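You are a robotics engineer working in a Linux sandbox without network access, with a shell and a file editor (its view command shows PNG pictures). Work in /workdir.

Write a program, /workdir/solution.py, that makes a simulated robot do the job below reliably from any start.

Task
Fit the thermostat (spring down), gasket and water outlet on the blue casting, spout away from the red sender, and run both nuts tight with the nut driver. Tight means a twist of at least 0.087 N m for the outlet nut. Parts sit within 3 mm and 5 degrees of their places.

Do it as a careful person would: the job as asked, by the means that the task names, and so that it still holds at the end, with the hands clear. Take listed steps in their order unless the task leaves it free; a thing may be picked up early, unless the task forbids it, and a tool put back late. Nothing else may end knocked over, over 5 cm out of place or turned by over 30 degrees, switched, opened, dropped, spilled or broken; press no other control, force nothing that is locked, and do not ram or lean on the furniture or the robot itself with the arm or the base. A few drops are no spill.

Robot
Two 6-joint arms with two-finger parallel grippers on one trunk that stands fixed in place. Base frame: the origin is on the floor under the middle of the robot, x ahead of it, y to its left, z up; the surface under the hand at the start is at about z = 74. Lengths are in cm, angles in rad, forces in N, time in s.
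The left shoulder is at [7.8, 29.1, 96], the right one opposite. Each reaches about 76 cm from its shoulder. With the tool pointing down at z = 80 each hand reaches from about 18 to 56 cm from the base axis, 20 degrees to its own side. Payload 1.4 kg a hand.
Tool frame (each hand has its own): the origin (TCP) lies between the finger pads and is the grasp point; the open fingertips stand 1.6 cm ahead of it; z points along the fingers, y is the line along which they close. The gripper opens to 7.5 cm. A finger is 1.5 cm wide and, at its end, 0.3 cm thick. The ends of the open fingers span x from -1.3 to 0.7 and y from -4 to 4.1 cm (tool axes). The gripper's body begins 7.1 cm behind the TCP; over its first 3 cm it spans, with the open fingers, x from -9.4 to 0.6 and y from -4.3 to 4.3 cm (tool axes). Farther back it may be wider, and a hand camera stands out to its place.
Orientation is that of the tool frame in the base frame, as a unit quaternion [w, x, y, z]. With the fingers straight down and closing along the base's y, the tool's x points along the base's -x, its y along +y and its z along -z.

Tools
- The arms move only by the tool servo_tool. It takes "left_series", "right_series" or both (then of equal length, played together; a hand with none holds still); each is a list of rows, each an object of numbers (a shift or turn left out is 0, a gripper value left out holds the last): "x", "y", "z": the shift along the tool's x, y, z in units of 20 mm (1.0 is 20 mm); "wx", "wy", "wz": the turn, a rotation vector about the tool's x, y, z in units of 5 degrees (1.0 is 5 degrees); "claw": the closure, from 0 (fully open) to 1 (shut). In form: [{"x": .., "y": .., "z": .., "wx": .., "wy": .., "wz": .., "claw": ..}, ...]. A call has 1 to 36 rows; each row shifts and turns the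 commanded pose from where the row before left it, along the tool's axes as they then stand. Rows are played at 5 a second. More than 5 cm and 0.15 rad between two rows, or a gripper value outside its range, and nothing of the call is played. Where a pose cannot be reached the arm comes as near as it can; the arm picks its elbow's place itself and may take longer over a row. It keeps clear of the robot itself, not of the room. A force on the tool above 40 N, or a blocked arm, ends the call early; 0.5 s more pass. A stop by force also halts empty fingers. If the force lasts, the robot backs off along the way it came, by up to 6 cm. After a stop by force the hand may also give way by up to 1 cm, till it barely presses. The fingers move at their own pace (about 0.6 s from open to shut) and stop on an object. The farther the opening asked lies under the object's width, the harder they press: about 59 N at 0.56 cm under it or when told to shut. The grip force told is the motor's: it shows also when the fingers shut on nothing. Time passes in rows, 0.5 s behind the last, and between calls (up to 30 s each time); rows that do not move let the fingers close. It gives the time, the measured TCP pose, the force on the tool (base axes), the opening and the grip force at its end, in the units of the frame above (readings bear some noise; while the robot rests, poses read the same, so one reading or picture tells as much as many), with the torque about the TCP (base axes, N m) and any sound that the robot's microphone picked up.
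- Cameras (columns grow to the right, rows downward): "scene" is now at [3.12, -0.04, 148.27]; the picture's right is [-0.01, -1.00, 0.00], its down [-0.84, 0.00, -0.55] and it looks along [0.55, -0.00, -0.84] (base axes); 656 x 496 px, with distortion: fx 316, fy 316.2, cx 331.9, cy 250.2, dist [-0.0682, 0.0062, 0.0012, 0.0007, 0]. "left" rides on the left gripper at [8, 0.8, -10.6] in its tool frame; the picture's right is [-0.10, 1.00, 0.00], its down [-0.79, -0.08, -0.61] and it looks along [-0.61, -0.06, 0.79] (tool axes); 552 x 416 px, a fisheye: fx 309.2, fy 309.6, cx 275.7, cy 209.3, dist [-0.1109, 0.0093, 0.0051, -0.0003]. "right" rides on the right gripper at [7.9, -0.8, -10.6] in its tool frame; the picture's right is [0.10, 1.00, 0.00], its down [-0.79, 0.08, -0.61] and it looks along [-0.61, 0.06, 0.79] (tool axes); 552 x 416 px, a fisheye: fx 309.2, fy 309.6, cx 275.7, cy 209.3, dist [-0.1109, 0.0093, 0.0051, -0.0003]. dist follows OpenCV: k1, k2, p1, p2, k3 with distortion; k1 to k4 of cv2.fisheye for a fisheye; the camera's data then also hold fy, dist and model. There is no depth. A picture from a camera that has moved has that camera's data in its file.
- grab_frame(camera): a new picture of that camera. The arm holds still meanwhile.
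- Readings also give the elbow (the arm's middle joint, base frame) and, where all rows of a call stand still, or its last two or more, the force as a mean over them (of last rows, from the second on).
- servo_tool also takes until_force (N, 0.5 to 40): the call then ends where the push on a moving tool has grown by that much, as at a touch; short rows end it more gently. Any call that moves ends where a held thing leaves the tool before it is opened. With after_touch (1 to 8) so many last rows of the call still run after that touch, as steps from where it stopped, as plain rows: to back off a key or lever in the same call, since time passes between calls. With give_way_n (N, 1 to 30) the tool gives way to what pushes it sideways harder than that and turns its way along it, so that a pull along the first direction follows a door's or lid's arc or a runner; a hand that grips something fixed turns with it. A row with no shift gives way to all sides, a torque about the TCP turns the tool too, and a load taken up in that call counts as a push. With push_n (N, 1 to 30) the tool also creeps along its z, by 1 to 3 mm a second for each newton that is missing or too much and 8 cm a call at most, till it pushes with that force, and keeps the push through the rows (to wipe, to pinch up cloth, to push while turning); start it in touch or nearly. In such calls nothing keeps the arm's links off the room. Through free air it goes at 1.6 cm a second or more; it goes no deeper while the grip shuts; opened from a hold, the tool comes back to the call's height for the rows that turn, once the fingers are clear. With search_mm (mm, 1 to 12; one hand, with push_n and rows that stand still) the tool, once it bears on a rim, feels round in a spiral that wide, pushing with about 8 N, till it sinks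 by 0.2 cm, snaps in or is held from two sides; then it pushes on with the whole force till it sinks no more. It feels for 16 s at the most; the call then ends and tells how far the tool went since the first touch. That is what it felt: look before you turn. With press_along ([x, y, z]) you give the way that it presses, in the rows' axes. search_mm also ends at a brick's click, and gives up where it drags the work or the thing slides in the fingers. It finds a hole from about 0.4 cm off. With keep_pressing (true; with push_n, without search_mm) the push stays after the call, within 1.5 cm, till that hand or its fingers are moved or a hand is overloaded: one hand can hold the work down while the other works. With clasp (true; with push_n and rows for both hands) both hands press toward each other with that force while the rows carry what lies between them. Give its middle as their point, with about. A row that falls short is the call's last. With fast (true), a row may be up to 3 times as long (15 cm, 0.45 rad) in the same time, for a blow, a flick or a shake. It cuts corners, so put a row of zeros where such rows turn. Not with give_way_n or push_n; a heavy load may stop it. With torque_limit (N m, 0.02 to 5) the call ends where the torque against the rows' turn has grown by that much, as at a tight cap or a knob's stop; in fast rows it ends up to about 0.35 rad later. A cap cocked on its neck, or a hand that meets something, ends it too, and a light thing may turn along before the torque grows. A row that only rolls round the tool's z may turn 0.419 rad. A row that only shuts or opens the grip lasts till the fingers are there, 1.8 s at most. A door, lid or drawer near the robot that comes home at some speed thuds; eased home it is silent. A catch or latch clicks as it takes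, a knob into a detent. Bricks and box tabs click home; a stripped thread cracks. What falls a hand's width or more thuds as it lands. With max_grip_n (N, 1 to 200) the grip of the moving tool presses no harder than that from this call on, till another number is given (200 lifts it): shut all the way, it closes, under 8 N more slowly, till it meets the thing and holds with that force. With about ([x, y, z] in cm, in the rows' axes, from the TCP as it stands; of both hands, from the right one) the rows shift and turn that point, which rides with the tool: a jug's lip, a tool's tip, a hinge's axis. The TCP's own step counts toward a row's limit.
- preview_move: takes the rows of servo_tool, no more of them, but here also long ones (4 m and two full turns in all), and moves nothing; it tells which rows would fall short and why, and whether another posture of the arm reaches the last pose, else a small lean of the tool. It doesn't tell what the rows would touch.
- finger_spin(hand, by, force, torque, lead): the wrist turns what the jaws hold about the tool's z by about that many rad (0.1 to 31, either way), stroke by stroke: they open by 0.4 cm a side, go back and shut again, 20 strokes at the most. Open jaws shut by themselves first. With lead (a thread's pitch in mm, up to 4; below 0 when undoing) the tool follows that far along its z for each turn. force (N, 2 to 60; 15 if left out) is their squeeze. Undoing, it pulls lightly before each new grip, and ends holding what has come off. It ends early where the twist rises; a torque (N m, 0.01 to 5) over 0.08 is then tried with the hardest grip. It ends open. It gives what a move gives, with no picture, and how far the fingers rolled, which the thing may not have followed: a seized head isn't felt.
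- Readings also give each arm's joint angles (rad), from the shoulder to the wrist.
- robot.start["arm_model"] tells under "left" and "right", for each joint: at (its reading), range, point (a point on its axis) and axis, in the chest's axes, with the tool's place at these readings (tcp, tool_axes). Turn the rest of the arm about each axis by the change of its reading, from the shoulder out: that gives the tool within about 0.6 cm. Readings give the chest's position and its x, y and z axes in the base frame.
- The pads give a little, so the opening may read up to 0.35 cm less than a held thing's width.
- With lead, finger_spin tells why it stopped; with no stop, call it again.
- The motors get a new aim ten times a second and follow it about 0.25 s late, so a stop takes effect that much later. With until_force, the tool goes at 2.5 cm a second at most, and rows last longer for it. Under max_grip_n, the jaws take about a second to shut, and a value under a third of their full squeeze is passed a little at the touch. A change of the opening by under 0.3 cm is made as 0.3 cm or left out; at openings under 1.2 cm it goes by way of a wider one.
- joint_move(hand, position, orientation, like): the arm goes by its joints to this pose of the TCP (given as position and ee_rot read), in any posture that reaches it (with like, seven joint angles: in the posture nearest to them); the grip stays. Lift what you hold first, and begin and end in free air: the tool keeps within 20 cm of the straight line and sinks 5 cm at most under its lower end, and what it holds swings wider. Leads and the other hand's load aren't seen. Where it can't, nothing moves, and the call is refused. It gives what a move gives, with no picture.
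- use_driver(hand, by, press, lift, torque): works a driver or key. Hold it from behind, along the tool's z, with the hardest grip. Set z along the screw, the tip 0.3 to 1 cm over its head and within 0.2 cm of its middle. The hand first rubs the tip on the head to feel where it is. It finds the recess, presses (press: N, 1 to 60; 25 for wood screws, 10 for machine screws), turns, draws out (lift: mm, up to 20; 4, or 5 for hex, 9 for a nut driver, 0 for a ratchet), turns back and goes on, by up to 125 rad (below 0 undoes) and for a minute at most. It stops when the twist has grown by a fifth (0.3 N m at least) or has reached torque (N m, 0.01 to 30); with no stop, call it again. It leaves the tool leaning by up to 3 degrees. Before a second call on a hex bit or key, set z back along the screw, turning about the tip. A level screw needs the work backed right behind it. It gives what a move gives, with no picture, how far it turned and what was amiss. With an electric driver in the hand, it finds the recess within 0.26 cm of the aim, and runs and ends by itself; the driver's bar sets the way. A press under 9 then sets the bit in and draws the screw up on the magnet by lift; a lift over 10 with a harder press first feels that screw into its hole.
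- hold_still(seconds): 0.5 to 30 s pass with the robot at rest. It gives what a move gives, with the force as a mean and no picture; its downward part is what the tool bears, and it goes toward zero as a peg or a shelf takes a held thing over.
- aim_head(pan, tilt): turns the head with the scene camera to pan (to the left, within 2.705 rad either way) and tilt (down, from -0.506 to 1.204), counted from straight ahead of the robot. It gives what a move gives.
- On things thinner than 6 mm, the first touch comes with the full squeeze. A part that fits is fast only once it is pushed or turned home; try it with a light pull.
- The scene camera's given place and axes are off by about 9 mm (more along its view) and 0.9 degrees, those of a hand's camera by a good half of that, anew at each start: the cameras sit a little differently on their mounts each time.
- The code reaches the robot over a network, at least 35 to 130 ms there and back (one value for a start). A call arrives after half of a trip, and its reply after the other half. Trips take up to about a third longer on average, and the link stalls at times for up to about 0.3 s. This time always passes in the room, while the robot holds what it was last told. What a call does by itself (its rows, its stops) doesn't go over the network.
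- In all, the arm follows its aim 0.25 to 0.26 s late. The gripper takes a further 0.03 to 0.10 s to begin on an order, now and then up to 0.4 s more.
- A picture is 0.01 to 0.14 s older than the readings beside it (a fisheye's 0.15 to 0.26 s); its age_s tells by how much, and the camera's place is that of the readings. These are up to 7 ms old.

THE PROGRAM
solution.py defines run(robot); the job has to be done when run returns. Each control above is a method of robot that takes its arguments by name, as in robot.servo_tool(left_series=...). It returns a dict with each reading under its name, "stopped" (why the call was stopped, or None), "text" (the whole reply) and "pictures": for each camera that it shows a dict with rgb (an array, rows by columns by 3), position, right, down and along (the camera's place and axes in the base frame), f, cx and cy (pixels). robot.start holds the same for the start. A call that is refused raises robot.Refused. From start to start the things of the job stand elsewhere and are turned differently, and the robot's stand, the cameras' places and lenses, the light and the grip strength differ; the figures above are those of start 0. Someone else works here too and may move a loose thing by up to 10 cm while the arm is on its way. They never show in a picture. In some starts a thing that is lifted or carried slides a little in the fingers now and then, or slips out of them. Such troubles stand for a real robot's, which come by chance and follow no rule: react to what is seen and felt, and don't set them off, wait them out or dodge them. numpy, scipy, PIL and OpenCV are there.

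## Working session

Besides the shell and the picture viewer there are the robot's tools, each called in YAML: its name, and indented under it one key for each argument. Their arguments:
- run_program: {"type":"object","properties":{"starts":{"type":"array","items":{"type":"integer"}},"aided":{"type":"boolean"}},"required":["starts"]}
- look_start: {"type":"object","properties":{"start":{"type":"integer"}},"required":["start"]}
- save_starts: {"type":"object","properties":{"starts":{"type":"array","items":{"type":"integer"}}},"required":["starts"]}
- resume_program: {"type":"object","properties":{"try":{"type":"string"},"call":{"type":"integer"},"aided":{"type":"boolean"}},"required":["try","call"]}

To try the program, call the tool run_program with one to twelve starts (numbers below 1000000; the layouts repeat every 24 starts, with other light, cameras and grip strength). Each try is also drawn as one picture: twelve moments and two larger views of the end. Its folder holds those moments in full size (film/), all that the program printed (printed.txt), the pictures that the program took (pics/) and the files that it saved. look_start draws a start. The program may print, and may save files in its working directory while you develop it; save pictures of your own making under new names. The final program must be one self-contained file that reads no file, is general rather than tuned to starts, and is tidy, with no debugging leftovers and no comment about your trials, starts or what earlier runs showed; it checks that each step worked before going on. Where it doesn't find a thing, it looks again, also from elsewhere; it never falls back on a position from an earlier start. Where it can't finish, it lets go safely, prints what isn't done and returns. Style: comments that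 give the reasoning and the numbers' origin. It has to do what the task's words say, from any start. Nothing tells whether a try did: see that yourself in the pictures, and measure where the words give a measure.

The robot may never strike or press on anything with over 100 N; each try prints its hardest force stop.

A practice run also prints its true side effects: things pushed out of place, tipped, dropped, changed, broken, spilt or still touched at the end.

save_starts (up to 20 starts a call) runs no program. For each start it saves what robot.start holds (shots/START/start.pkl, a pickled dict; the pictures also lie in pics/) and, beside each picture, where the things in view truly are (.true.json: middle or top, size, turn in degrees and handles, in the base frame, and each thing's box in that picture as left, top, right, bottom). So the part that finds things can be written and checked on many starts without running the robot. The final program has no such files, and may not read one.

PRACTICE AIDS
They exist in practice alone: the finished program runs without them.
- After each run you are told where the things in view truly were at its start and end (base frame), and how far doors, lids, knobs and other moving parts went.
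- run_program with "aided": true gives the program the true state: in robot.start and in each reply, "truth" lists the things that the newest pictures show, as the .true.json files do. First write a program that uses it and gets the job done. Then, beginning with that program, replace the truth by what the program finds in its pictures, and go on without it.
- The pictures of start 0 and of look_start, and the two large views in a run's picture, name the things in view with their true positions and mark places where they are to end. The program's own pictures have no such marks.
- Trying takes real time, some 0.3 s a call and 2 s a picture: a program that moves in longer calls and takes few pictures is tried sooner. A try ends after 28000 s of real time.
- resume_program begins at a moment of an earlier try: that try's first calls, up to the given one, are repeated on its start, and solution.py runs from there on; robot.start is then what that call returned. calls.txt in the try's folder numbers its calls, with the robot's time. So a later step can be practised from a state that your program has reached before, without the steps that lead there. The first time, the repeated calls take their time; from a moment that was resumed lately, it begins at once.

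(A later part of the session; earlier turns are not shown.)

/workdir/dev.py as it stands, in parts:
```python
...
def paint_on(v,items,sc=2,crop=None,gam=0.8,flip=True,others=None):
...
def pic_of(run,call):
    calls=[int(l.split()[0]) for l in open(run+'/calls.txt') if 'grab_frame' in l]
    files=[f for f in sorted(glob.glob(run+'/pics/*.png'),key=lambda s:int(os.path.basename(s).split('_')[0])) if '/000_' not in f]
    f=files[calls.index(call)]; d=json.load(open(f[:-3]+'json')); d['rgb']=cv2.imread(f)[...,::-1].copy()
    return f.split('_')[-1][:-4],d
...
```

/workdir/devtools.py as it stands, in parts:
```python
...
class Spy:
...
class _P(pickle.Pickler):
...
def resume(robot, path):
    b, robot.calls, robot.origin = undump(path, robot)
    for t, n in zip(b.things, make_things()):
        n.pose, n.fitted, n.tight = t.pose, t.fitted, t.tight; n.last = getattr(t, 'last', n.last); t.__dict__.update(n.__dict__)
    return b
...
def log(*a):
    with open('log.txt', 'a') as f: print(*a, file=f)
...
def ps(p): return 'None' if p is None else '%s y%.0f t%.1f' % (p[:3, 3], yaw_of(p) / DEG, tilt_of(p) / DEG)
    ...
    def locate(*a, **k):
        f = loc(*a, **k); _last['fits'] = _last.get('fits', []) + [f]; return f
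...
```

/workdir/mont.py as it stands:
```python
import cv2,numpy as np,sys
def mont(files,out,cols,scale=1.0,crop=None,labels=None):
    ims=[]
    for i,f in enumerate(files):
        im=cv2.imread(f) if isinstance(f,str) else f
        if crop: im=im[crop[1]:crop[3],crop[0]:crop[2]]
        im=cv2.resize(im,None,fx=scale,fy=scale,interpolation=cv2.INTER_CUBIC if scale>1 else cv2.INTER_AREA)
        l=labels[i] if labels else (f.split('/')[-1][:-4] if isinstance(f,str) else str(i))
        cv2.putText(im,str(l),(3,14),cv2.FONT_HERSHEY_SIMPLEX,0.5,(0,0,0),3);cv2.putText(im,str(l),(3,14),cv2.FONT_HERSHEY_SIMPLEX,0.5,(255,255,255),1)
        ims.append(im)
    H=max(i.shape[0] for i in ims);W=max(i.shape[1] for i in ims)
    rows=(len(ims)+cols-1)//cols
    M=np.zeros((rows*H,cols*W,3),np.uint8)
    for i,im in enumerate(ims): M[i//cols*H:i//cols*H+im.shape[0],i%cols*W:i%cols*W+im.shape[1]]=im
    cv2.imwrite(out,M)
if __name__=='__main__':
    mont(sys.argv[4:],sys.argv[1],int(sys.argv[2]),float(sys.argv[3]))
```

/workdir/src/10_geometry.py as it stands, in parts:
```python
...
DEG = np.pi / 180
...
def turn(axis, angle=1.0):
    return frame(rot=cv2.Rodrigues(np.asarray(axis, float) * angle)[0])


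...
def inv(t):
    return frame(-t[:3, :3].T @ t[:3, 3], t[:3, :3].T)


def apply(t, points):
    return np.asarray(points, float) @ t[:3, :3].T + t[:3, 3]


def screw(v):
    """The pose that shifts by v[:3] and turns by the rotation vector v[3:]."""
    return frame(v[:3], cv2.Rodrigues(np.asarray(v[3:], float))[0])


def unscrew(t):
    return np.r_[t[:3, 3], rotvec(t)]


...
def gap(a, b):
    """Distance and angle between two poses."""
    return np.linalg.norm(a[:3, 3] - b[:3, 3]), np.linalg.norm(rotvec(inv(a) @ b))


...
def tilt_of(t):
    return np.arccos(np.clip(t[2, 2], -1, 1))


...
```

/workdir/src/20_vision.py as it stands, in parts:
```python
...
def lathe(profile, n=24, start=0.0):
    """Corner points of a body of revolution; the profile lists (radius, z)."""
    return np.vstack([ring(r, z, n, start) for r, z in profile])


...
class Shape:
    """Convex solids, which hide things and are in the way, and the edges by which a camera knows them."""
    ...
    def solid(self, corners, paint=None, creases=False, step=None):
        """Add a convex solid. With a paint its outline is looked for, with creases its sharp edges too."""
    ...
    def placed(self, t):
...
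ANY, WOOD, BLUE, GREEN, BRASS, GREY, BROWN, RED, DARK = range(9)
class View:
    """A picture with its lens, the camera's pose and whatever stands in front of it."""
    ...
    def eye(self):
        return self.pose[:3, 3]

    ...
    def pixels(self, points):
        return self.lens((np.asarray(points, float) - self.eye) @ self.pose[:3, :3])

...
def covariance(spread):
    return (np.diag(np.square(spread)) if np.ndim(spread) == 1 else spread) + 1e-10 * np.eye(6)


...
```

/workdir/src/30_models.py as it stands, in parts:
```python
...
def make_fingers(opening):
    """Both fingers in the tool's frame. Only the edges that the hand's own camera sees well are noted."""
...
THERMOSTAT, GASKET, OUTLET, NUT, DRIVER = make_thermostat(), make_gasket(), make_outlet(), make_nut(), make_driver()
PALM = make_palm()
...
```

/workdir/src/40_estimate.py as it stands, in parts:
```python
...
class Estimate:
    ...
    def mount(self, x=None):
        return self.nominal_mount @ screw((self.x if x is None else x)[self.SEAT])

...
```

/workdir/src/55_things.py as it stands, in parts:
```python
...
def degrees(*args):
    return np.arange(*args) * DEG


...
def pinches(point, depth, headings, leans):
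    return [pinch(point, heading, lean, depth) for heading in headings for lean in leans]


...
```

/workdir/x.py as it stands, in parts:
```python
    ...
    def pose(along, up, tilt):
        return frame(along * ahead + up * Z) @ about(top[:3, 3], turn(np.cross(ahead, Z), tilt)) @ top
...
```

View /workdir/v/m.png

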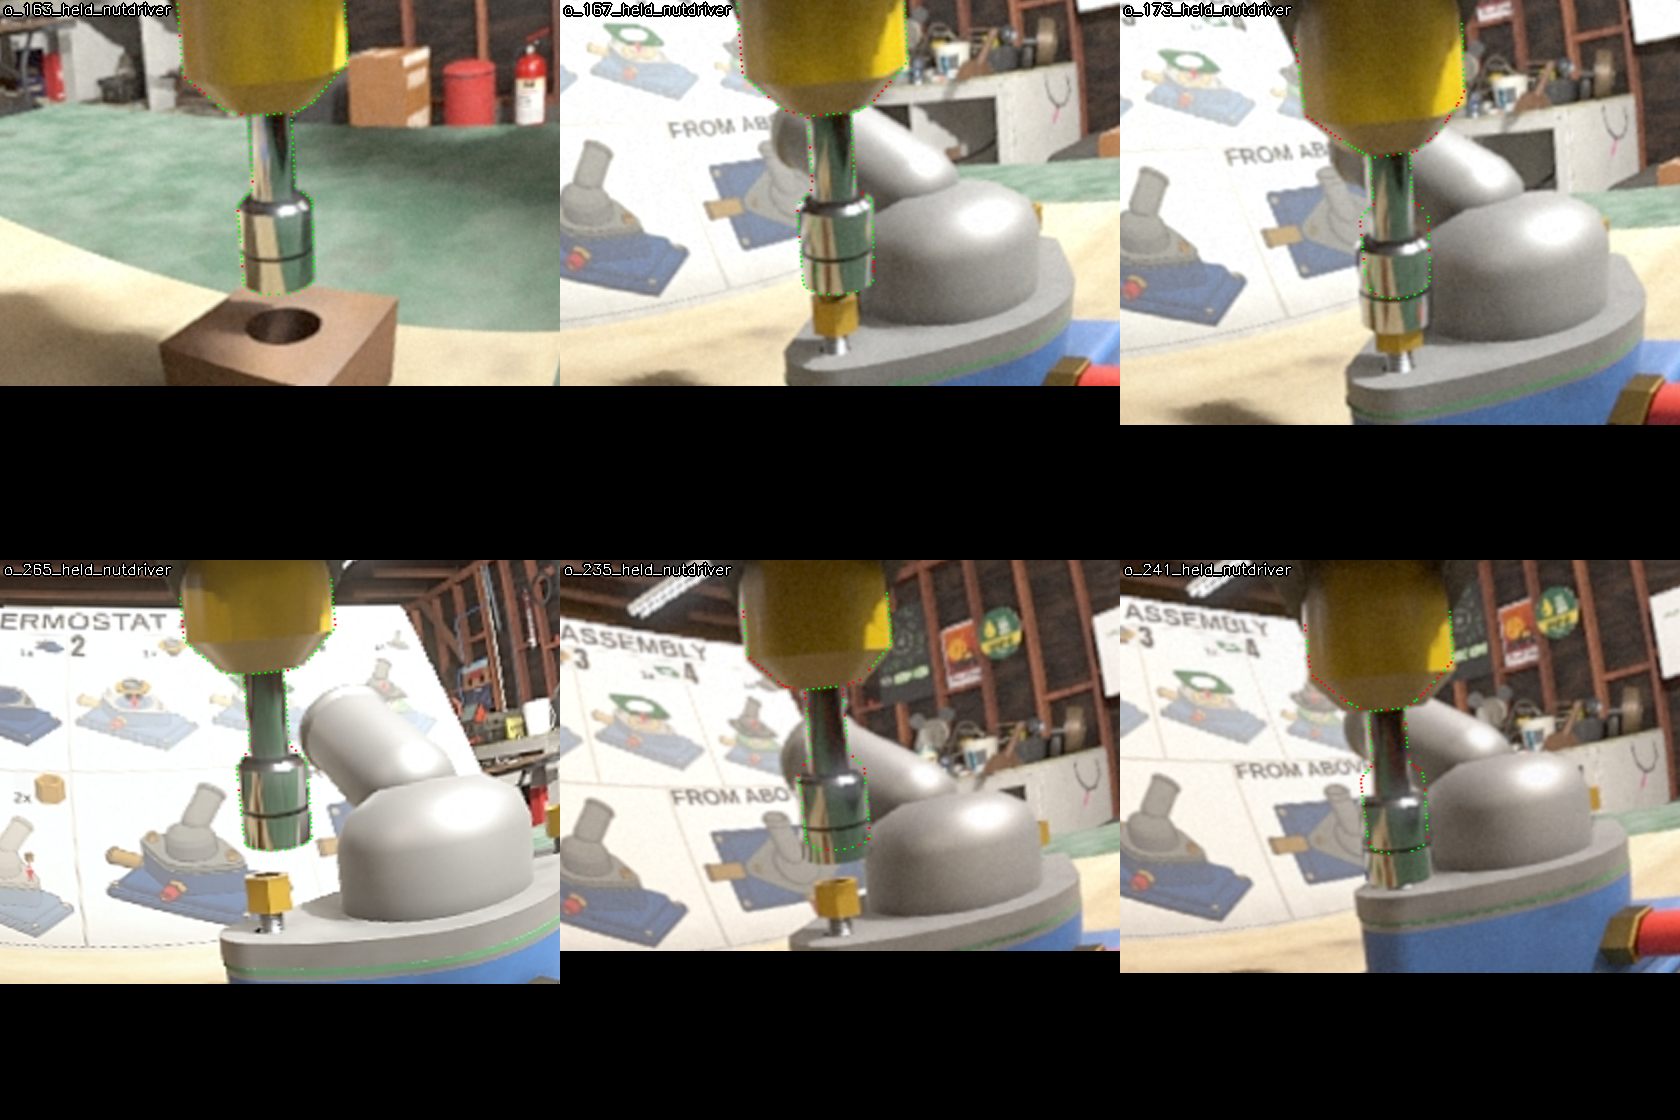

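```bash
cd /workdir; sed -n '1,330p' src/20_vision.py
```

```text
# ---------------------------------------------------------------- shapes

def ring(radius, z=0.0, n=24, start=0.0):
    a = start + np.arange(n) * 2 * np.pi / n
    return np.c_[radius * np.cos(a), radius * np.sin(a), np.full(n, float(z))]


def lathe(profile, n=24, start=0.0):
    """Corner points of a body of revolution; the profile lists (radius, z)."""
    return np.vstack([ring(r, z, n, start) for r, z in profile])


def box(xs, ys, zs):
    return np.array([[x, y, z] for x in xs for y in ys for z in zs], float)


def spaced(line, step):
    """Evenly spaced points along a polyline, with their directions."""
    legs = np.diff(line, axis=0)
    ends = np.r_[0, np.cumsum(np.linalg.norm(legs, axis=1))]
    n = max(1, round(ends[-1] / step))
    s = (np.arange(n) + 0.5) * ends[-1] / n
    i = np.searchsorted(ends, s) - 1
    return line[i] + unit(legs[i]) * (s - ends[i])[:, None], unit(legs[i])


class Shape:
    """Convex solids, which hide things and are in the way, and the edges by which a camera knows them."""

    def __init__(self, step=0.15):
        self.step = step
        self.solids = []                  # (planes, middle, radius, corners)
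        self.edges = np.zeros((0, 18))    # point, direction, two face normals, outward, sharp, paint, solid

    def _note(self, points, along, a, b, out, sharp, paint, solid):
        n = len(points)
        columns = [np.broadcast_to(c, (n, 3)) for c in (points, along, a, b, out)]
        self.edges = np.vstack([self.edges, np.column_stack(columns + [np.broadcast_to(c, n) for c in (sharp, paint, solid)])])

    def solid(self, corners, paint=None, creases=False, step=None):
        """Add a convex solid. With a paint its outline is looked for, with creases its sharp edges too."""
        hull = ConvexHull(corners)
        corners = hull.points
        middle = (corners.min(0) + corners.max(0)) / 2
        planes = hull.equations[np.unique(hull.equations.round(4), axis=0, return_index=True)[1]]
        self.solids.append((planes, middle, np.linalg.norm(corners - middle, axis=1).max(), corners[hull.vertices]))
        if paint is not None:
            face, side = np.nonzero(hull.neighbors > np.arange(len(hull.simplices))[:, None])
            a, b = hull.equations[face, :3], hull.equations[hull.neighbors[face, side], :3]
            start, end = corners[hull.simplices[face, (side + 1) % 3]], corners[hull.simplices[face, (side + 2) % 3]]
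            cos = (a * b).sum(1)
            count = np.where(cos < 0.99999, np.maximum(1, np.linalg.norm(end - start, axis=1) // (step or self.step)), 0).astype(int)
            i = np.repeat(np.arange(len(count)), count)
            s = (np.arange(len(i)) - np.repeat(np.cumsum(count) - count, count) + 0.5) / count[i]
            self._note(start[i] + (end - start)[i] * s[:, None], unit(end - start)[i], a[i], b[i], unit(a + b)[i],
                       creases & (cos[i] < 0.7), paint, len(self.solids) - 1)
        return self

    def line(self, points, normal, paint=0, closed=True, flip=False):
        """Add an edge drawn on the last solid's face; the paint lies to its left, or with flip to its right."""
        points = np.asarray(points, float)
        p, along = spaced(np.vstack([points, points[:1]]) if closed else points, self.step)
        self._note(p, along, normal, normal, np.cross(along, normal) * (-1 if flip else 1), True, paint, len(self.solids) - 1)
        return self

    def placed(self, t):
        moved = Shape(self.step)
        rot, p = t[:3, :3], t[:3, 3]
        for planes, middle, radius, corners in self.solids:
            normals = planes[:, :3] @ rot.T
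            moved.solids.append((np.c_[normals, planes[:, 3] - normals @ p], apply(t, middle), radius, apply(t, corners)))
        moved.edges = self.edges.copy()
        moved.edges[:, :15] = (self.edges[:, :15].reshape(-1, 3) @ rot.T).reshape(-1, 15)
        moved.edges[:, :3] += p
        return moved

    def __add__(self, other):
        both = Shape(self.step)
        both.solids = self.solids + other.solids
        both.edges = np.vstack([self.edges, other.edges])
        both.edges[len(self.edges):, 17] += len(self.solids)
        return both

    def of_paint(self, paint):
        part = Shape()
        part.solids = [self.solids[int(i)] for i in np.unique(self.edges[self.edges[:, 16] == paint, 17])]
        return part

    def outline(self, eye):
        """The edges that face an eye: outlines, and sharp edges seen from both sides."""
        e = self.edges
        look = unit(eye - e[:, :3])
        a, b = (e[:, 6:9] * look).sum(1), (e[:, 9:12] * look).sum(1)
        rim = (a > 0) != (b > 0)
        keep = rim | ((e[:, 15] > 0) & (np.minimum(a, b) > 0.12))
        e = e[keep]
        e[~rim[keep] & (a != b)[keep], 16] = ANY         # a crease has the same paint on both sides
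        return e

    def hides(self, points, eye, owner=None, margin=-0.03):
        """Which points have a solid (grown by the margin) between them and the eye."""
        hidden = np.zeros(len(points), bool)
        rays = points - eye
        length = np.linalg.norm(rays, axis=1) + 1e-9
        for k, (planes, middle, radius, _) in enumerate(self.solids):
            nearest = np.clip(rays @ (middle - eye) / length ** 2, 0, 1)
            near = ~hidden & (np.linalg.norm(eye + rays * nearest[:, None] - middle, axis=1) < radius + margin)
            if owner is not None:
                near &= owner != k
            if near.any():
                outside, rate = planes[:, :3] @ eye + planes[:, 3] - margin, rays[near] @ planes[:, :3].T
                s = -outside / np.where(rate == 0, 1e-12, rate)
                hidden[near] = np.where(rate < 0, s, 0).max(1).clip(0) < np.where(rate >= 0, s, 1).min(1).clip(None, 1)
        return hidden

    def clearance(self, points, limit=7.0):
        """For each point, about how far it is outside all solids (negative inside), up to a limit."""
        flat = np.reshape(points, (-1, 3))
        least = np.full(len(flat), limit)
        low, high = flat.min(0) - limit, flat.max(0) + limit
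        for planes, _, _, corners in self.solids:
            a, b = corners.min(0), corners.max(0)
            if (a < high).all() and (b > low).all():
                off = np.linalg.norm(np.maximum(0, np.maximum(a - flat, flat - b)), axis=1)
                near = np.flatnonzero(off < least.clip(1e-9))
                depth = (flat[near] @ planes[:, :3].T + planes[:, 3]).max(1)
                least[near] = np.minimum(least[near], np.where(off[near] > 0, np.maximum(depth, off[near]), depth))
        return least.reshape(np.shape(points)[:-1])


# ---------------------------------------------------------------- pictures

def sample(image, uv):
    """Bilinear look-up at any array of pixel places."""
    flat = np.nan_to_num(uv).reshape(-1, 2).astype(np.float32)
    grid = np.vstack([flat, np.zeros((-len(flat) % 1024, 2), np.float32)]).reshape(-1, 1024, 2)
    values = cv2.remap(image, grid, None, cv2.INTER_LINEAR, borderMode=cv2.BORDER_REPLICATE)
    return values.reshape((-1,) + image.shape[2:])[:len(flat)].reshape(uv.shape[:-1] + image.shape[2:])


def ramp(x, low, high):
    return np.clip((x - low) / (high - low), 0, 1)


def unbleached(rgb):
    """The cameras wash out bright colours; with this curve the wood has one hue from shade to full light."""
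    return rgb / (1 - rgb / 400)


ANY, WOOD, BLUE, GREEN, BRASS, GREY, BROWN, RED, DARK = range(9)


class View:
    """A picture with its lens, the camera's pose and whatever stands in front of it."""

    def __init__(self, picture):
        self.rgb = picture['rgb'].astype(np.float32)
        axes = np.c_[picture['right'], picture['down'], picture['along']]
        self.told = frame(picture['position'], Rotation.from_matrix(axes).as_matrix())
        self.pose = self.told
        self.focal = np.array([picture['f'], picture.get('fy', picture['f'])])
        self.middle = np.array([picture['cx'], picture['cy']])
        self.dist = np.array(picture.get('dist', np.zeros(5)), float)
        self.fisheye = picture.get('model') == 'fisheye'
        self.screen = Shape()             # the own hand, in the camera's frame
        self.balance = np.ones(3, np.float32)
        self.maps = {}
        self.fit, self.strange = None, False      # how the scenery fits, and whether it is plainly elsewhere

    @property
    def eye(self):
        return self.pose[:3, 3]

    def paint(self, paint, blur=0.0):
        """How much each pixel looks like a paint (0 to 1). Colours are told by hue alone, so shade doesn't matter."""
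        if not self.maps:
            r, g, b = cv2.split(unbleached(cv2.GaussianBlur(self.rgb, (0, 0), 0.6)) * self.balance)
            total = r + g + b + 8
            warm, yellow = (r - g) / total, (g - b) / total
            # The limits lie midway between the things' (warm, yellow): wood (0.09, 0.14), mat (-0.08, 0.11),
            # outlet (0.01, 0.05), brass (0.2, 0.27), gasket (-0.23, 0.25), casting (-0.11, -0.2), blocks (0.16, 0.11).
            self.maps = {(p, 0.0): m.astype(np.float32) for p, m in {
                WOOD: ramp(warm, -0.04, 0.01) * ramp(warm, 0.19, 0.15) * ramp(yellow, 0.05, 0.09) * ramp(yellow, 0.25, 0.2),
                BLUE: ramp(yellow, -0.02, -0.08),
                GREEN: ramp(warm, -0.11, -0.17) * ramp(yellow, 0.14, 0.2),
                BRASS: ramp(yellow, 0.175, 0.23) * ramp(warm, 0.02, 0.09),
                GREY: ramp(yellow, 0.11, 0.075) * ramp(yellow, -0.05, 0.0) * ramp(abs(warm - 0.03), 0.085, 0.05),
                BROWN: ramp(warm, 0.11, 0.14) * ramp(warm, 0.35, 0.28) * ramp(yellow, 0.18, 0.14),
                RED: ramp(warm, 0.25, 0.35),
                DARK: ramp(total / cv2.dilate(total, np.ones((15, 15))), 0.7, 0.4)}.items()}
        if (paint, blur) not in self.maps:
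            self.maps[paint, blur] = cv2.GaussianBlur(self.maps[paint, 0.0], (0, 0), blur)
        return self.maps[paint, blur]

    def cast(self, wood):
        """The gains that take out the camera's colour cast, given points that show bare wood; None if too few do."""
        colours = sample(self.rgb, self.pixels(wood[self.shows(wood)]))
        # Near white the colours are clipped and tell nothing.
        colours = unbleached(colours[(colours[:, 0] > 1.12 * colours[:, 2]) & (colours[:, 0] < 210)]) + 1
        if len(colours) > 40:
            return [0.44, 0.35, 0.21] / np.median(colours / colours.sum(1, keepdims=True), axis=0)
        return None

    def lens(self, p):
        k = self.dist
        if self.fisheye:
            r = np.hypot(p[..., 0], p[..., 1]) + 1e-12
            t = np.arctan2(r, p[..., 2])
            bent = t * np.polyval([k[3], k[2], k[1], k[0], 1], t * t)
            return p[..., :2] * (bent / r)[..., None] * self.focal + self.middle
        x, y = (np.clip(p[..., i] / np.maximum(p[..., 2], 1e-3), -1.6, 1.6) for i in (0, 1))
        r2 = x * x + y * y
        g = 1 + r2 * (k[0] + r2 * (k[1] + r2 * k[4]))
        return np.stack([x * g + 2 * k[2] * x * y + k[3] * (r2 + 2 * x * x),
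                         y * g + k[2] * (r2 + 2 * y * y) + 2 * k[3] * x * y], -1) * self.focal + self.middle

    def pixels(self, points):
        return self.lens((np.asarray(points, float) - self.eye) @ self.pose[:3, :3])

    def rays(self, uv):
        """Unit rays through pixels, by iterating the lens."""
        want = (np.reshape(uv, (-1, 2)) - self.middle) / self.focal
        guess = want.copy()
        for _ in range(20):
            r = np.linalg.norm(guess, axis=1, keepdims=True) + 1e-12
            ray = np.c_[guess * np.sin(r) / r, np.cos(r)] if self.fisheye else unit(np.c_[guess, np.ones(len(guess))])
            guess += want - (self.lens(ray) - self.middle) / self.focal
        return ray @ self.pose[:3, :3].T

    def on_level(self, uv, z):
        rays = self.rays(uv)
        return self.eye + rays * ((z - self.eye[2]) / np.minimum(rays[:, 2], -1e-3))[:, None]

    def inside(self, uv, border=4):
        # A fisheye's picture is a disc of 0.93 focal lengths in radius.
        within = (uv > border).all(-1) & (uv < np.array(self.rgb.shape[1::-1]) - 1 - border).all(-1)
        return within & (np.linalg.norm((uv - self.middle) / self.focal, axis=-1) < (0.9 if self.fisheye else 1.3))

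    def shows(self, points, others=None):
        """Which points are in the picture and not behind the own hand or the other things."""
        points = np.reshape(points, (-1, 3))
        seen = self.inside(self.pixels(points)) & ~self.screen.hides(apply(inv(self.pose), points), np.zeros(3), margin=0.08)
        return seen if others is None else seen & ~others.hides(points, self.eye)

    def patches(self, paint, size, others):
        """The middles (px) of the patches of a paint that are about `size` cm wide or more, but for known things."""
        cell = 0.15 if size < 1 else 0.3
        grid = np.stack(np.meshgrid(np.arange(-28, 21, cell), np.arange(-46, 46, cell), [-5.0]), -1)[:, :, 0]
        uv = self.pixels(grid)
        mask = (sample(self.paint(paint), uv) > 0.5) & self.inside(uv)
        mask[mask] = ~(others.hides(grid[mask], self.eye, margin=0.35)
                       | self.screen.hides(apply(inv(self.pose), grid[mask]), np.zeros(3), margin=0.3))

        def disc(width):
            return cv2.getStructuringElement(cv2.MORPH_ELLIPSE, (int(width / cell) | 1,) * 2)

        # Rings are closed up, except by the grey of the outlet, which has none and whose hue also shows in specks.
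        mask = cv2.morphologyEx(mask.astype(np.uint8), cv2.MORPH_CLOSE, disc(0.3 if paint == GREY else 1.8 * size))
        count, labels, stats, _ = cv2.connectedComponentsWithStats(cv2.morphologyEx(mask, cv2.MORPH_OPEN, disc(0.7 * size)))
        return [uv[labels == i].mean(0) for i in range(1, count) if stats[i, 4] * cell ** 2 < 25 * size ** 2]

    def edges_of(self, shape, t, others=None, cell=3.0):
        """The edges of a shape at pose t that this picture should show, about one per cell of pixels."""
        eye = apply(inv(t), self.eye)
        e = shape.outline(eye)
        uv = self.pixels(apply(t, e[:, :3]))
        keep = np.flatnonzero(self.inside(uv))
        e = e[keep[np.unique((uv[keep] // cell) @ [1, 1000], return_index=True)[1]]]
        e = e[~shape.hides(e[:, :3], eye, e[:, 17])]
        return e[self.shows(apply(t, e[:, :3]), others)]

    def normals(self, edges, t):
        """Where edges fall in the picture, and their outward normals there."""
        p = apply(t, edges[:, :3])
        uv = self.pixels(p)
        along = unit(self.pixels(p + 0.01 * edges[:, 3:6] @ t[:3, :3].T) - uv)
        normal = np.c_[along[:, 1], -along[:, 0]]
        out = self.pixels(p + 0.01 * edges[:, 12:15] @ t[:3, :3].T) - uv
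        return uv, normal * np.where((normal * out).sum(1) < 0, -1, 1)[:, None]

    def steps(self, uv, normal, paints, reach):
        """The strongest steps in colour along each normal: their offsets (px) and strengths."""
        s = np.arange(-np.ceil(reach) - 1, np.ceil(reach) + 1.1, 0.5)
        along = np.c_[-normal[:, 1], normal[:, 0]][:, None]
        places = uv[:, None] + s[:, None] * normal[:, None]
        profile = sum(sample(self.rgb, places + k * along) for k in (-0.8, 0, 0.8)) / 3
        slope = np.linalg.norm(profile[:, 2:] - profile[:, :-2], axis=2)
        a, b, c = slope[:, :-2], slope[:, 1:-1], slope[:, 2:]
        offset = s[2:-2] + 0.25 * (a - c) / np.minimum(a - 2 * b + c, -1e-6)
        # Below 3 grey levels a pixel a step is grain; beyond some 20 it is no surer for being stronger.
        strength = np.where((b >= a) & (b > c), ramp(b, 2.5, 6) * (0.4 + 0.6 * b / (b + 12)), 0)
        for paint in np.unique(paints[paints != ANY]):
            like = sample(self.paint(int(paint)), places[paints == paint])
            like = np.pad(like, ((0, 0), (2, 2)), 'edge')
            strength[paints == paint] *= 0.3 + 0.7 * ramp(like[:, :-8] - like[:, 8:], 0, 0.4)
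        best = np.argsort(-strength, axis=1)[:, :3 if reach < 5 else 5]
        return np.take_along_axis(offset, best, 1), np.take_along_axis(strength, best, 1)


class Fit:
    """A pose found by edges: its change x from the guess, the covariance of x, and the share of edges met."""

    def __init__(self, pose, x, cov, share, count, painted):
        self.pose, self.x, self.cov, self.share, self.count = pose, x, cov, share, count
        # Right fits meet 0.7 to 0.95 of their edges and have the paint inside; grain alone meets up to 0.45.
        self.merit = share * ramp(painted, 0.1, 0.4) * ramp(count, 8, 25)


def covariance(spread):
    return (np.diag(np.square(spread)) if np.ndim(spread) == 1 else spread) + 1e-10 * np.eye(6)


def fit_edges(shape, guess, views, prior, others=None, start=None, widest=6.0, weigh=None):
    """Slide a shape's edges onto the pictures' edges. The pose is guess @ screw(x), with x ~ N(0, prior)."""
    prior = covariance(prior)
    stiff = np.linalg.inv(prior)
    x = np.zeros(6) if start is None else np.array(start, float)
    cov, share, count, painted = prior, 0.0, 0, []
    reaches = [r for r in (14, 9, 6, 4, 3, 2) if r <= widest] + [2, 1.5]
    for k, reach in enumerate(reaches):
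        t = guess @ screw(x)
        if k in (0, len(reaches) - 3):
            edges = [v.edges_of(shape, t, others) for v in views]
        nudged = [guess @ screw(x + 1e-4 * d) for d in np.eye(6)]
        jac, offsets, strengths, weights, painted = [], [], [], [], []
        for v, e in zip(views, edges):
            if len(e):
                uv, normal = v.normals(e, t)
```

```bash
cd /workdir; cat > t_drv.py <<'E'
from dev import *
import re
def views(run, every=1):
    job=resume(Spy(type('R',(),dict(start={},Refused=None))()), run+'/ck_end.pkl')
    L=open(run+'/log.txt').read().split('\n'); i0=[i for i,l in enumerate(L) if 'plan nut driver' in l][0]
    for l in L[i0:][::every]:
        m=re.match(r'\[(\d+)\]   held',l)
        if m:
            side,d=pic_of(run,int(m[1])); h=job.hands[side=='right']; v=View(d)
            v.balance=np.median(h.casts or [np.ones(3)],axis=0).astype(np.float32)
            v.pose=h.estimate.mount(); v.screen=(make_fingers(2.75)+PALM).placed(inv(v.pose))
            yield int(m[1]),v,l
def wide(v,shape):
    G=[inv(g) for g in pinches([0,0,7.4],2.0,[0],degrees(30,71,5))]
    fits=[]
    for g in G:
        for s in (-15,0,15):
            g2=g@turn(Z,s*DEG)
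            rates=np.stack([unscrew(inv(g2)@screw(1e-4*d)@g2)*1e4 for d in np.eye(6)],1)
            fits.append(locate(shape,g2,[v],rates@covariance([.4,.08,.4,.03,.06,.03])@rates.T+covariance([0,0,0,0,0,.1]),None,draws=1))
    return sorted(fits,key=lambda f:-f.merit)
if __name__=='__main__':
    ims=[]
    for s,calls in ((34,(163,167)),(28,(265,)),(31,None),(30,None),(45,None)):
        for c,v,l in views(f'runs/031_start{s}'):
            if calls and c not in calls: continue
            f=wide(v,DRIVER)[0]; print(s,c,'share %.2f merit %.2f n %d'%(f.share,f.merit,f.count),ps(f.pose))
            ims.append(paint_on(v,[(DRIVER,f.pose)],4,(v.pixels(apply(f.pose,[0,0,3.7])),105))[:, 180:660])
            if not calls: break
    cv2.imwrite('v/m.png',np.vstack([np.hstack(ims[:3]),np.hstack(ims[3:6])]))
E
python t_drv.py
```

```text
34 163 share 0.82 merit 0.82 n 146 [5.95 0.12 3.5 ] y1 t124.7
34 167 share 0.66 merit 0.66 n 140 [ 4.97 -0.12  4.49] y-6 t136.8
28 265 share 0.72 merit 0.72 n 130 [ 5.71 -0.04  3.26] y2 t119.2
31 160 share 0.77 merit 0.77 n 110 [3.33 0.02 6.22] y4 t151.1
30 188 share 0.93 merit 0.93 n 126 [ 5.14 -0.06  4.77] y14 t134.6
45 217 share 0.90 merit 0.90 n 130 [ 5.3  -0.03  4.41] y18 t129.8
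```

View /workdir/v/m.png

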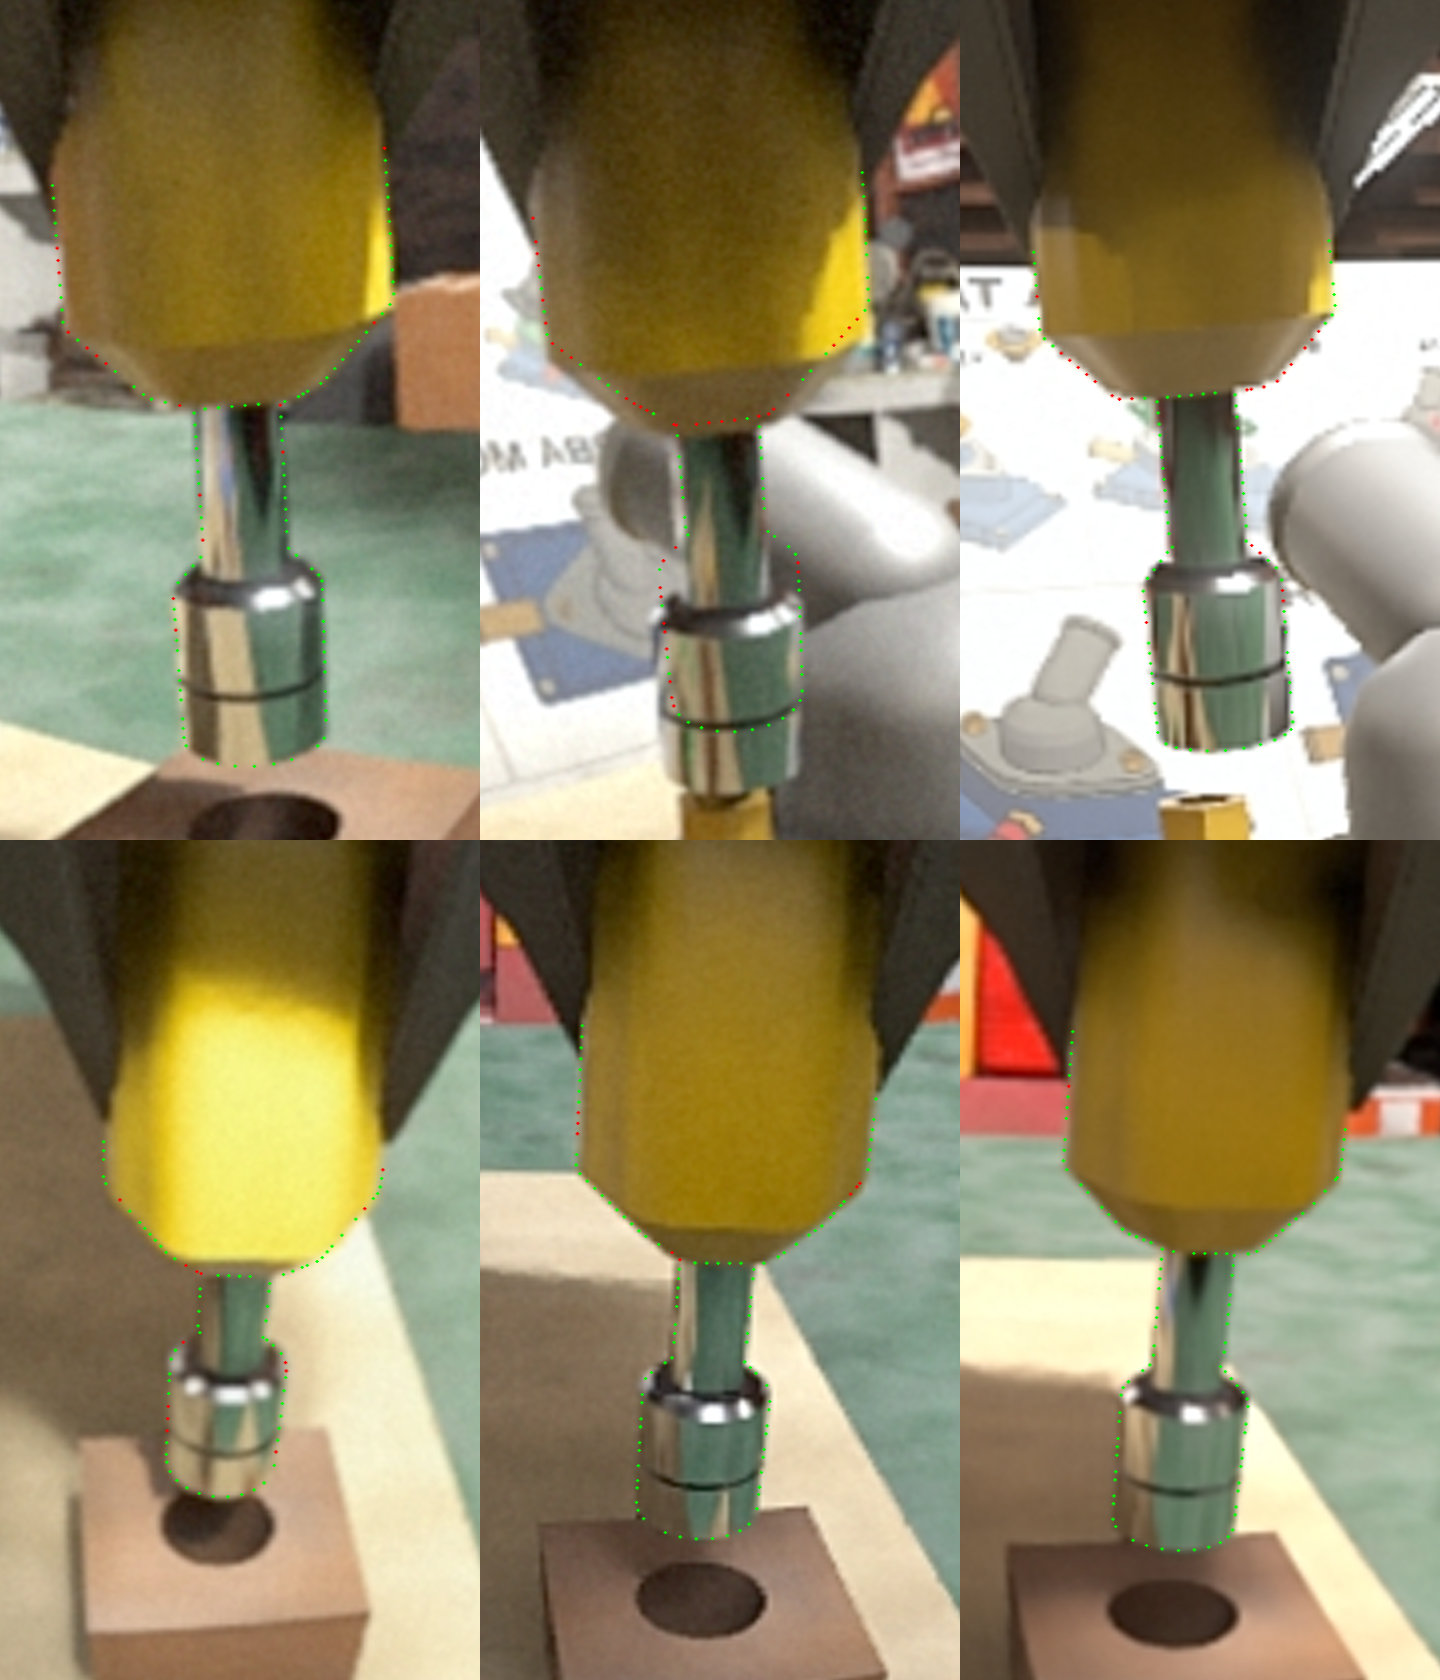

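```bash
cd /workdir; cat > t_drv2.py <<'E'
from t_drv import *
def model(kind):
    if kind=='old': return DRIVER
    g=float(kind[1:])
    s = Shape(0.12).solid(lathe([(0.77, 0), (0.77, g-0.04)]), ANY, True)
    s.solid(lathe([(0.77, g+0.04), (0.77, 1.86)]), ANY, True)
    s.solid(lathe([(0.76, 1.86), (0.43, 2.25)]), ANY if kind[0]=='a' else None)
    s.solid(lathe([(0.43, 2.0), (0.43, 4.1)], 12), ANY)
    s.solid(lathe([(0.87, 3.98), (1.64, 4.74), (1.64, 9.23), (1.22, 9.83)], 6, np.pi / 6), BRASS)
    s.edges[(s.edges[:,2]<4.74),16]=ANY
    return s
if __name__=='__main__':
  for s,calls in ((34,(163,167,173)),(28,(265,)),(43,(235,241)),(31,None),(30,None),(45,None)):
    for c,v,l in views(f'runs/031_start{s}'):
        if calls and c not in calls: continue
        for kind in ('old','a0.68','a0.72','a0.76','a0.80'):
            fs=wide(v,model(kind)); f=fs[0]; w=[k for k in fs if gap(k.pose,f.pose)[0]>.6][:1]
            print(s,c,kind,'merit %.2f n %d'%(f.merit,f.count),ps(f.pose),'| next',*['%.2f %s'%(k.merit,ps(k.pose)) for k in w])
        if not calls: break
E
python t_drv2.py
```

```text
34 163 old merit 0.82 n 146 [5.95 0.12 3.5 ] y1 t124.7 | next 0.70 [ 4.91 -0.08  4.51] y5 t140.6
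34 163 a0.68 merit 0.81 n 172 [5.91 0.08 3.57] y1 t125.5 | next 0.75 [ 5.61 -0.02  4.15] y1 t130.8
34 163 a0.72 merit 0.81 n 170 [5.93 0.09 3.54] y1 t125.2 | next 0.66 [ 4.89 -0.12  4.56] y-1 t137.7
34 163 a0.76 merit 0.82 n 167 [5.92 0.1  3.54] y1 t125.2 | next 0.67 [4.7  0.03 5.13] y10 t141.5
34 163 a0.80 merit 0.85 n 167 [5.93 0.1  3.54] y1 t125.1 | next 0.67 [4.7  0.06 4.93] y-3 t143.6
34 167 old merit 0.66 n 140 [ 4.97 -0.12  4.49] y-6 t136.8 | next 0.58 [ 4.71 -0.14  5.31] y-8 t139.0
34 167 a0.68 merit 0.72 n 172 [5.75 0.09 3.81] y10 t129.1 | next 0.67 [5.46 0.04 4.9 ] y-15 t132.3
34 167 a0.72 merit 0.73 n 171 [5.76 0.09 3.79] y10 t128.9 | next 0.64 [ 4.87 -0.17  5.19] y-11 t137.0
34 167 a0.76 merit 0.72 n 171 [5.98 0.1  3.86] y-10 t118.7 | next 0.66 [ 5.37 -0.07  4.6 ] y-17 t129.2
34 167 a0.80 merit 0.72 n 165 [5.99 0.11 3.86] y2 t118.9 | next 0.66 [5.46 0.04 4.91] y-15 t132.2
34 173 old merit 0.67 n 144 [6.   0.07 3.54] y3 t122.3 | next 0.63 [ 4.79 -0.16  4.88] y-12 t139.7
34 173 a0.68 merit 0.71 n 164 [5.99 0.07 3.56] y3 t122.4 | next 0.68 [ 5.57 -0.09  4.26] y-2 t131.4
34 173 a0.72 merit 0.75 n 163 [5.97 0.07 3.58] y4 t122.8 | next 0.66 [ 5.63 -0.05  4.16] y1 t130.5
34 173 a0.76 merit 0.75 n 164 [5.94 0.05 3.65] y1 t123.2 | next 0.65 [6.23 0.12 3.1 ] y1 t116.6
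34 173 a0.80 merit 0.77 n 164 [5.95 0.07 3.61] y2 t123.5 | next 0.65 [6.25 0.11 3.07] y-0 t115.0
28 265 old merit 0.72 n 130 [ 5.71 -0.04  3.26] y2 t119.2 | next 0.53 [ 4.26 -0.19  4.98] y0 t142.9
28 265 a0.68 merit 0.79 n 159 [ 5.65 -0.06  3.26] y-14 t122.9 | next 0.74 [ 5.17 -0.08  3.89] y0 t128.7
28 265 a0.72 merit 0.81 n 154 [ 5.47 -0.06  3.54] y-10 t125.5 | next 0.64 [ 4.41 -0.11  4.69] y-5 t139.2
28 265 a0.76 merit 0.82 n 153 [ 5.62 -0.06  3.31] y-14 t123.2 | next 0.71 [ 5.28 -0.09  3.84] y-11 t127.2
28 265 a0.80 merit 0.84 n 147 [ 5.63 -0.05  3.3 ] y-13 t123.1 | next 0.63 [ 5.08 -0.08  4.  ] y1 t130.1
43 235 old merit 0.61 n 124 [ 5.25 -0.06  3.96] y-7 t131.7 | next 0.58 [ 4.46 -0.37  5.35] y-19 t137.7
43 235 a0.68 merit 0.67 n 150 [ 5.97 -0.11  3.36] y-14 t124.1 | next 0.65 [6.5  0.04 2.16] y-18 t113.9
43 235 a0.72 merit 0.69 n 157 [6.5  0.04 2.16] y-18 t114.0 | next 0.68 [ 6.06 -0.09  3.2 ] y-15 t122.5
43 235 a0.76 merit 0.67 n 160 [6.5  0.03 2.15] y-18 t113.9 | next 0.64 [ 6.06 -0.    3.22] y-14 t122.8
43 235 a0.80 merit 0.71 n 163 [6.49 0.05 2.18] y-18 t114.1 | next 0.64 [ 6.11 -0.08  3.11] y-15 t121.7
43 241 old merit 0.64 n 132 [ 5.79 -0.06  3.32] y-21 t124.0 | next 0.61 [ 5.33 -0.06  3.81] y7 t127.7
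43 241 a0.68 merit 0.60 n 154 [ 6.22 -0.02  2.79] y-17 t114.6 | next 0.59 [6.48 0.06 2.19] y-14 t114.3
43 241 a0.72 merit 0.62 n 157 [ 6.08 -0.1   3.14] y-11 t121.9 | next 0.60 [6.48 0.05 2.18] y-13 t114.2
43 241 a0.76 merit 0.62 n 151 [ 6.22 -0.01  2.78] y-18 t114.6 | next 0.55 [ 3.64 -0.36  5.73] y-26 t149.8
43 241 a0.80 merit 0.68 n 150 [6.5  0.03 2.27] y-15 t111.0 | next 0.61 [ 5.7  -0.06  3.44] y-22 t125.6
31 160 old merit 0.77 n 110 [3.33 0.02 6.22] y4 t151.1 | next 0.68 [4.74 0.09 5.05] y19 t132.3
31 160 a0.68 merit 0.79 n 127 [3.29 0.01 6.24] y4 t151.5 | next 0.67 [ 3.98 -0.08  6.46] y-10 t139.7
31 160 a0.72 merit 0.80 n 124 [3.3  0.01 6.24] y5 t151.3 | next 0.67 [ 4.05 -0.    5.8 ] y11 t141.5
31 160 a0.76 merit 0.79 n 126 [3.31 0.01 6.23] y4 t151.2 | next 0.67 [ 4.14 -0.06  6.24] y-3 t136.4
31 160 a0.80 merit 0.78 n 123 [3.33 0.01 6.22] y5 t151.0 | next 0.69 [ 4.2  -0.02  6.16] y13 t135.2
30 188 old merit 0.93 n 126 [ 5.14 -0.06  4.77] y14 t134.6 | next 0.85 [ 5.59 -0.09  4.35] y8 t126.5
30 188 a0.68 merit 0.88 n 144 [ 5.11 -0.05  4.77] y15 t135.5 | next 0.75 [ 5.59 -0.11  4.34] y-13 t127.0
30 188 a0.72 merit 0.89 n 143 [ 5.11 -0.06  4.76] y15 t135.5 | next 0.76 [ 5.56 -0.09  4.37] y16 t127.4
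30 188 a0.76 merit 0.91 n 146 [ 5.13 -0.06  4.78] y14 t134.6 | next 0.75 [ 4.29 -0.09  5.61] y1 t145.6
30 188 a0.80 merit 0.93 n 145 [ 5.15 -0.06  4.77] y15 t134.2 | next 0.77 [ 5.6  -0.08  4.32] y17 t127.0
45 217 old merit 0.90 n 130 [ 5.3  -0.03  4.41] y18 t129.8 | next 0.68 [ 5.87 -0.07  3.61] y22 t121.0
45 217 a0.68 merit 0.85 n 150 [ 5.29 -0.03  4.43] y19 t129.9 | next 0.68 [ 4.79 -0.06  4.84] y-16 t137.7
45 217 a0.72 merit 0.86 n 152 [ 5.27 -0.03  4.45] y18 t130.2 | next 0.66 [ 4.67 -0.06  4.97] y-15 t139.3
45 217 a0.76 merit 0.87 n 150 [ 5.26 -0.03  4.46] y18 t130.3 | next 0.66 [ 4.25 -0.01  5.36] y-13 t144.1
45 217 a0.80 merit 0.89 n 143 [ 5.27 -0.04  4.45] y18 t130.3 | next 0.66 [ 4.24 -0.02  5.38] y-14 t144.3
```

```bash
cd /workdir; cat > t_drv3.py <<'E'
from t_drv2 import *
M=model('a0.81')
def seek(shape,v,grip,spreads,pivot=0.,draws=6):
    grip=turn(Y,pivot)@grip
    rates=np.stack([unscrew(inv(grip)@screw(1e-4*d)@grip)*1e4 for d in np.eye(6)],1)
    return locate(shape,grip,[v],rates@covariance(spreads)@rates.T,None,draws=draws)
for s in sys.argv[1:]:
    grip=None; out=[]
    for c,v,l in views(f'runs/031_start{s}'):
        if grip is None: grip=wide(v,M)[0].pose; print(s,ps(grip))
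        a=seek(M,v,grip,[.04]*3+[.013]*3,draws=2); b=seek(M,v,grip,[.3,.05,.3,.02,.15,.02])
        cs=max((seek(M,v,grip,[1.2,.05,1.2,.02,.07,.02],p,0) for p in degrees(-32,33,8)),key=lambda f:f.merit) if b.merit<.7 else b
        f=max((a,b,cs),key=lambda f:f.merit-(0 if f is a else .1 if f is b else .2))
        out.append('%d:%.0f/%.0f/%.0f%s'%(c,100*a.merit,100*b.merit,100*cs.merit,'' if f is a else '*%.1f,%.0f'%(gap(grip,f.pose)[0],tilt_of(f.pose)/DEG))); grip=f.pose
        if len(out)>34: break
    print(' '.join(out),'end',ps(grip))
E
(python t_drv3.py 34 28 27 > v/a.txt & python t_drv3.py 43 32 44 > v/b.txt; wait); cat v/a.txt v/b.txt
```

```text
34 [5.93 0.09 3.54] y1 t125.1
163:83/84/84 167:64/57/63 171:61/60/67 173:56/77/77*0.1,124 180:83/85/85 188:60/48/60 190:64/50/60 196:55/73/73*0.1,122 198:77/73/73 202:73/63/77 204:74/76/76 206:77/78/78 208:76/77/77 216:80/80/80 220:80/78/78 222:81/81/81 224:87/87/87 226:77/79/79 232:83/83/83 236:81/80/80 238:84/84/84 240:80/82/82 242:79/81/81 248:76/80/80 250:75/80/80 254:82/85/85 256:79/81/81 258:83/84/84 260:80/82/82 266:81/82/82 270:76/80/80 272:80/81/81 274:80/81/81 276:77/80/80 282:76/82/82 end [6.25 0.05 3.16] y0 t118.7
28 [ 5.49 -0.01  3.51] y-4 t125.3
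229:89/89/89 233:88/88/88 237:78/79/79 239:85/85/85 241:75/81/81 243:79/80/80 249:85/85/85 253:85/85/85 255:82/81/81 257:80/80/80 259:84/83/83 265:82/79/79 269:67/66/70 end [ 5.66 -0.04  3.24] y-5 t122.7
27 [5.37 0.01 4.44] y18 t130.6
189:87/87/87 193:76/76/76 195:72/75/75 199:70/70/70 201:70/69/69 203:73/75/75 205:76/76/76 211:70/72/72 213:79/80/80 217:77/78/78 219:62/69/70 221:58/57/68 223:60/60/60 229:47/54/60 231:49/66/66*0.0,127 235:53/60/57 237:49/51/56 239:46/49/60 241:36/38/47 247:51/57/59 251:36/40/39 253:29/31/34 255:29/23/48 257:58/62/63 263:50/54/58 265:43/55/52*0.3,118 269:55/57/62 271:50/53/58 273:53/53/52 275:57/58/60 281:72/72/72 283:77/77/77 287:75/75/75 289:76/77/77 291:78/79/79 end [6.29 0.01 2.93] y13 t116.6
43 [6.24 0.01 2.75] y-4 t119.4
197:84/84/84 201:77/86/86 205:85/84/84 207:67/67/69 209:82/82/82 211:80/83/83 217:84/83/83 219:81/81/81 223:80/82/82 225:78/78/78 227:81/75/75 229:78/68/72 235:40/42/57 237:49/47/54 241:49/46/50 248:59/73/73*0.1,116 256:49/47/51 260:65/62/62 262:77/77/77 264:67/67/70 266:77/77/77 272:42/45/51 292:91/92/92 297:39/48/58 299:53/60/59 305:84/83/83 307:83/83/83 311:76/77/77 335:30/58/68*1.1,112 337:4/2/30*2.8,86 339:28/45/56*0.7,79 343:49/21/53 345:52/61/60 347:47/12/59 349:48/53/55 end [ 6.07 -0.07 -0.8 ] y-4 t77.8
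32 [5.77 0.03 3.65] y-2 t125.0
215:84/85/85 219:72/74/74 223:67/71/71 225:59/69/67*0.0,125 227:67/81/81*0.1,124 229:64/68/68 235:86/86/86 239:84/86/86 241:84/85/85 243:80/82/82 245:78/80/80 251:86/85/85 255:85/85/85 257:82/82/82 259:79/80/80 261:81/82/82 267:85/85/85 271:79/80/80 273:84/84/84 275:66/77/77*0.0,118 277:77/77/77 283:80/83/83 287:81/84/84 289:80/84/84 291:79/81/81 293:81/81/81 299:85/87/87 301:81/84/84 305:83/84/84 307:84/82/82 309:53/54/60 315:76/78/78 317:79/81/81 323:73/80/80 325:77/80/80 end [6.5  0.07 1.95] y1 t110.1
44 [ 4.64 -0.14  5.3 ] y-1 t139.5
276:89/86/86 280:20/77/77*0.6,142 282:79/80/80 286:79/79/79 288:77/77/77 290:80/80/80 292:78/77/77 298:69/77/77 302:70/74/74 304:71/73/73 306:77/77/77 308:82/84/84 314:80/78/78 316:79/80/80 320:76/76/76 322:76/76/76 324:80/80/80 326:77/78/78 332:53/34/74*0.4,143 334:74/76/76 338:71/72/72 340:77/78/78 342:76/77/77 344:76/78/78 350:83/83/83 352:81/80/80 356:87/87/87 358:87/86/86 360:86/85/85 362:85/85/85 368:87/86/86 372:85/84/84 374:87/85/85 376:83/83/83 378:83/84/84 end [ 4.65 -0.07  6.31] y-2 t142.4
```

```bash
cd /workdir; cat > t_drv4.py <<'E'
from t_drv2 import *
M=model('a0.81'); ims=[]
for s,calls in ((27,(217,241,253)),(43,(229,235,272))):
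    for c,v,l in views(f'runs/031_start{s}'):
        if c in calls:
            fs=wide(v,M); f=fs[0]; f=max([f]+[locate(M,k.pose,[v],[.2,.2,.2,.05,.05,.2],draws=10) for k in fs[:4]],key=lambda f:f.merit)
            print(s,c,'%.2f'%f.merit,ps(f.pose),f.pose[:3,2],l[-50:])
            ims.append(paint_on(v,[(M,f.pose)],3,(v.pixels(apply(f.pose,[0,0,3.7])),105))[:, 100:530])
cv2.imwrite('v/m.png',np.vstack([np.hstack(ims[:3]),np.hstack(ims[3:6])]))
E
python t_drv4.py
```

```text
27 217 0.76 [ 5.41 -0.    4.4 ] y18 t130.3 [-0.76 -0.01 -0.65]  F [-3.  -2.  -0.4]  true [-1.5  3.6  7. ] y49 t15
27 241 0.71 [6.19 0.03 3.28] y19 t115.7 [-0.9  -0.   -0.43] .06] F [-1.7 -1.5  6. ]  true [0.4 4.8 7.1] y33 t4
27 253 0.46 [5.02 0.39 5.02] y31 t131.2 [-0.75 -0.04 -0.66]  F [-5.9 -4.7  4.9]  true [-0.2  2.6  6.7] y84 t22
43 229 0.82 [6.45 0.05 2.22] y9 t115.0 [-0.91 -0.01 -0.42] .06] F [-7.6  0.8  9.5]  true [0.1 4.7 7.1] y63 t2
43 235 0.76 [6.44 0.06 2.4 ] y-12 t113.4 [-0.92 -0.01 -0.4 ]  F [-1.3  0.3  1. ]  true [-1.4  5.6  7.9] y18 t12
43 272 0.54 [ 3.72 -0.27  6.81] y31 t150.0 [-0.5  -0.01 -0.87]  F [-0.8 -0.1  2.8]  true [-1.5 -3.6  8. ] y20 t12
```

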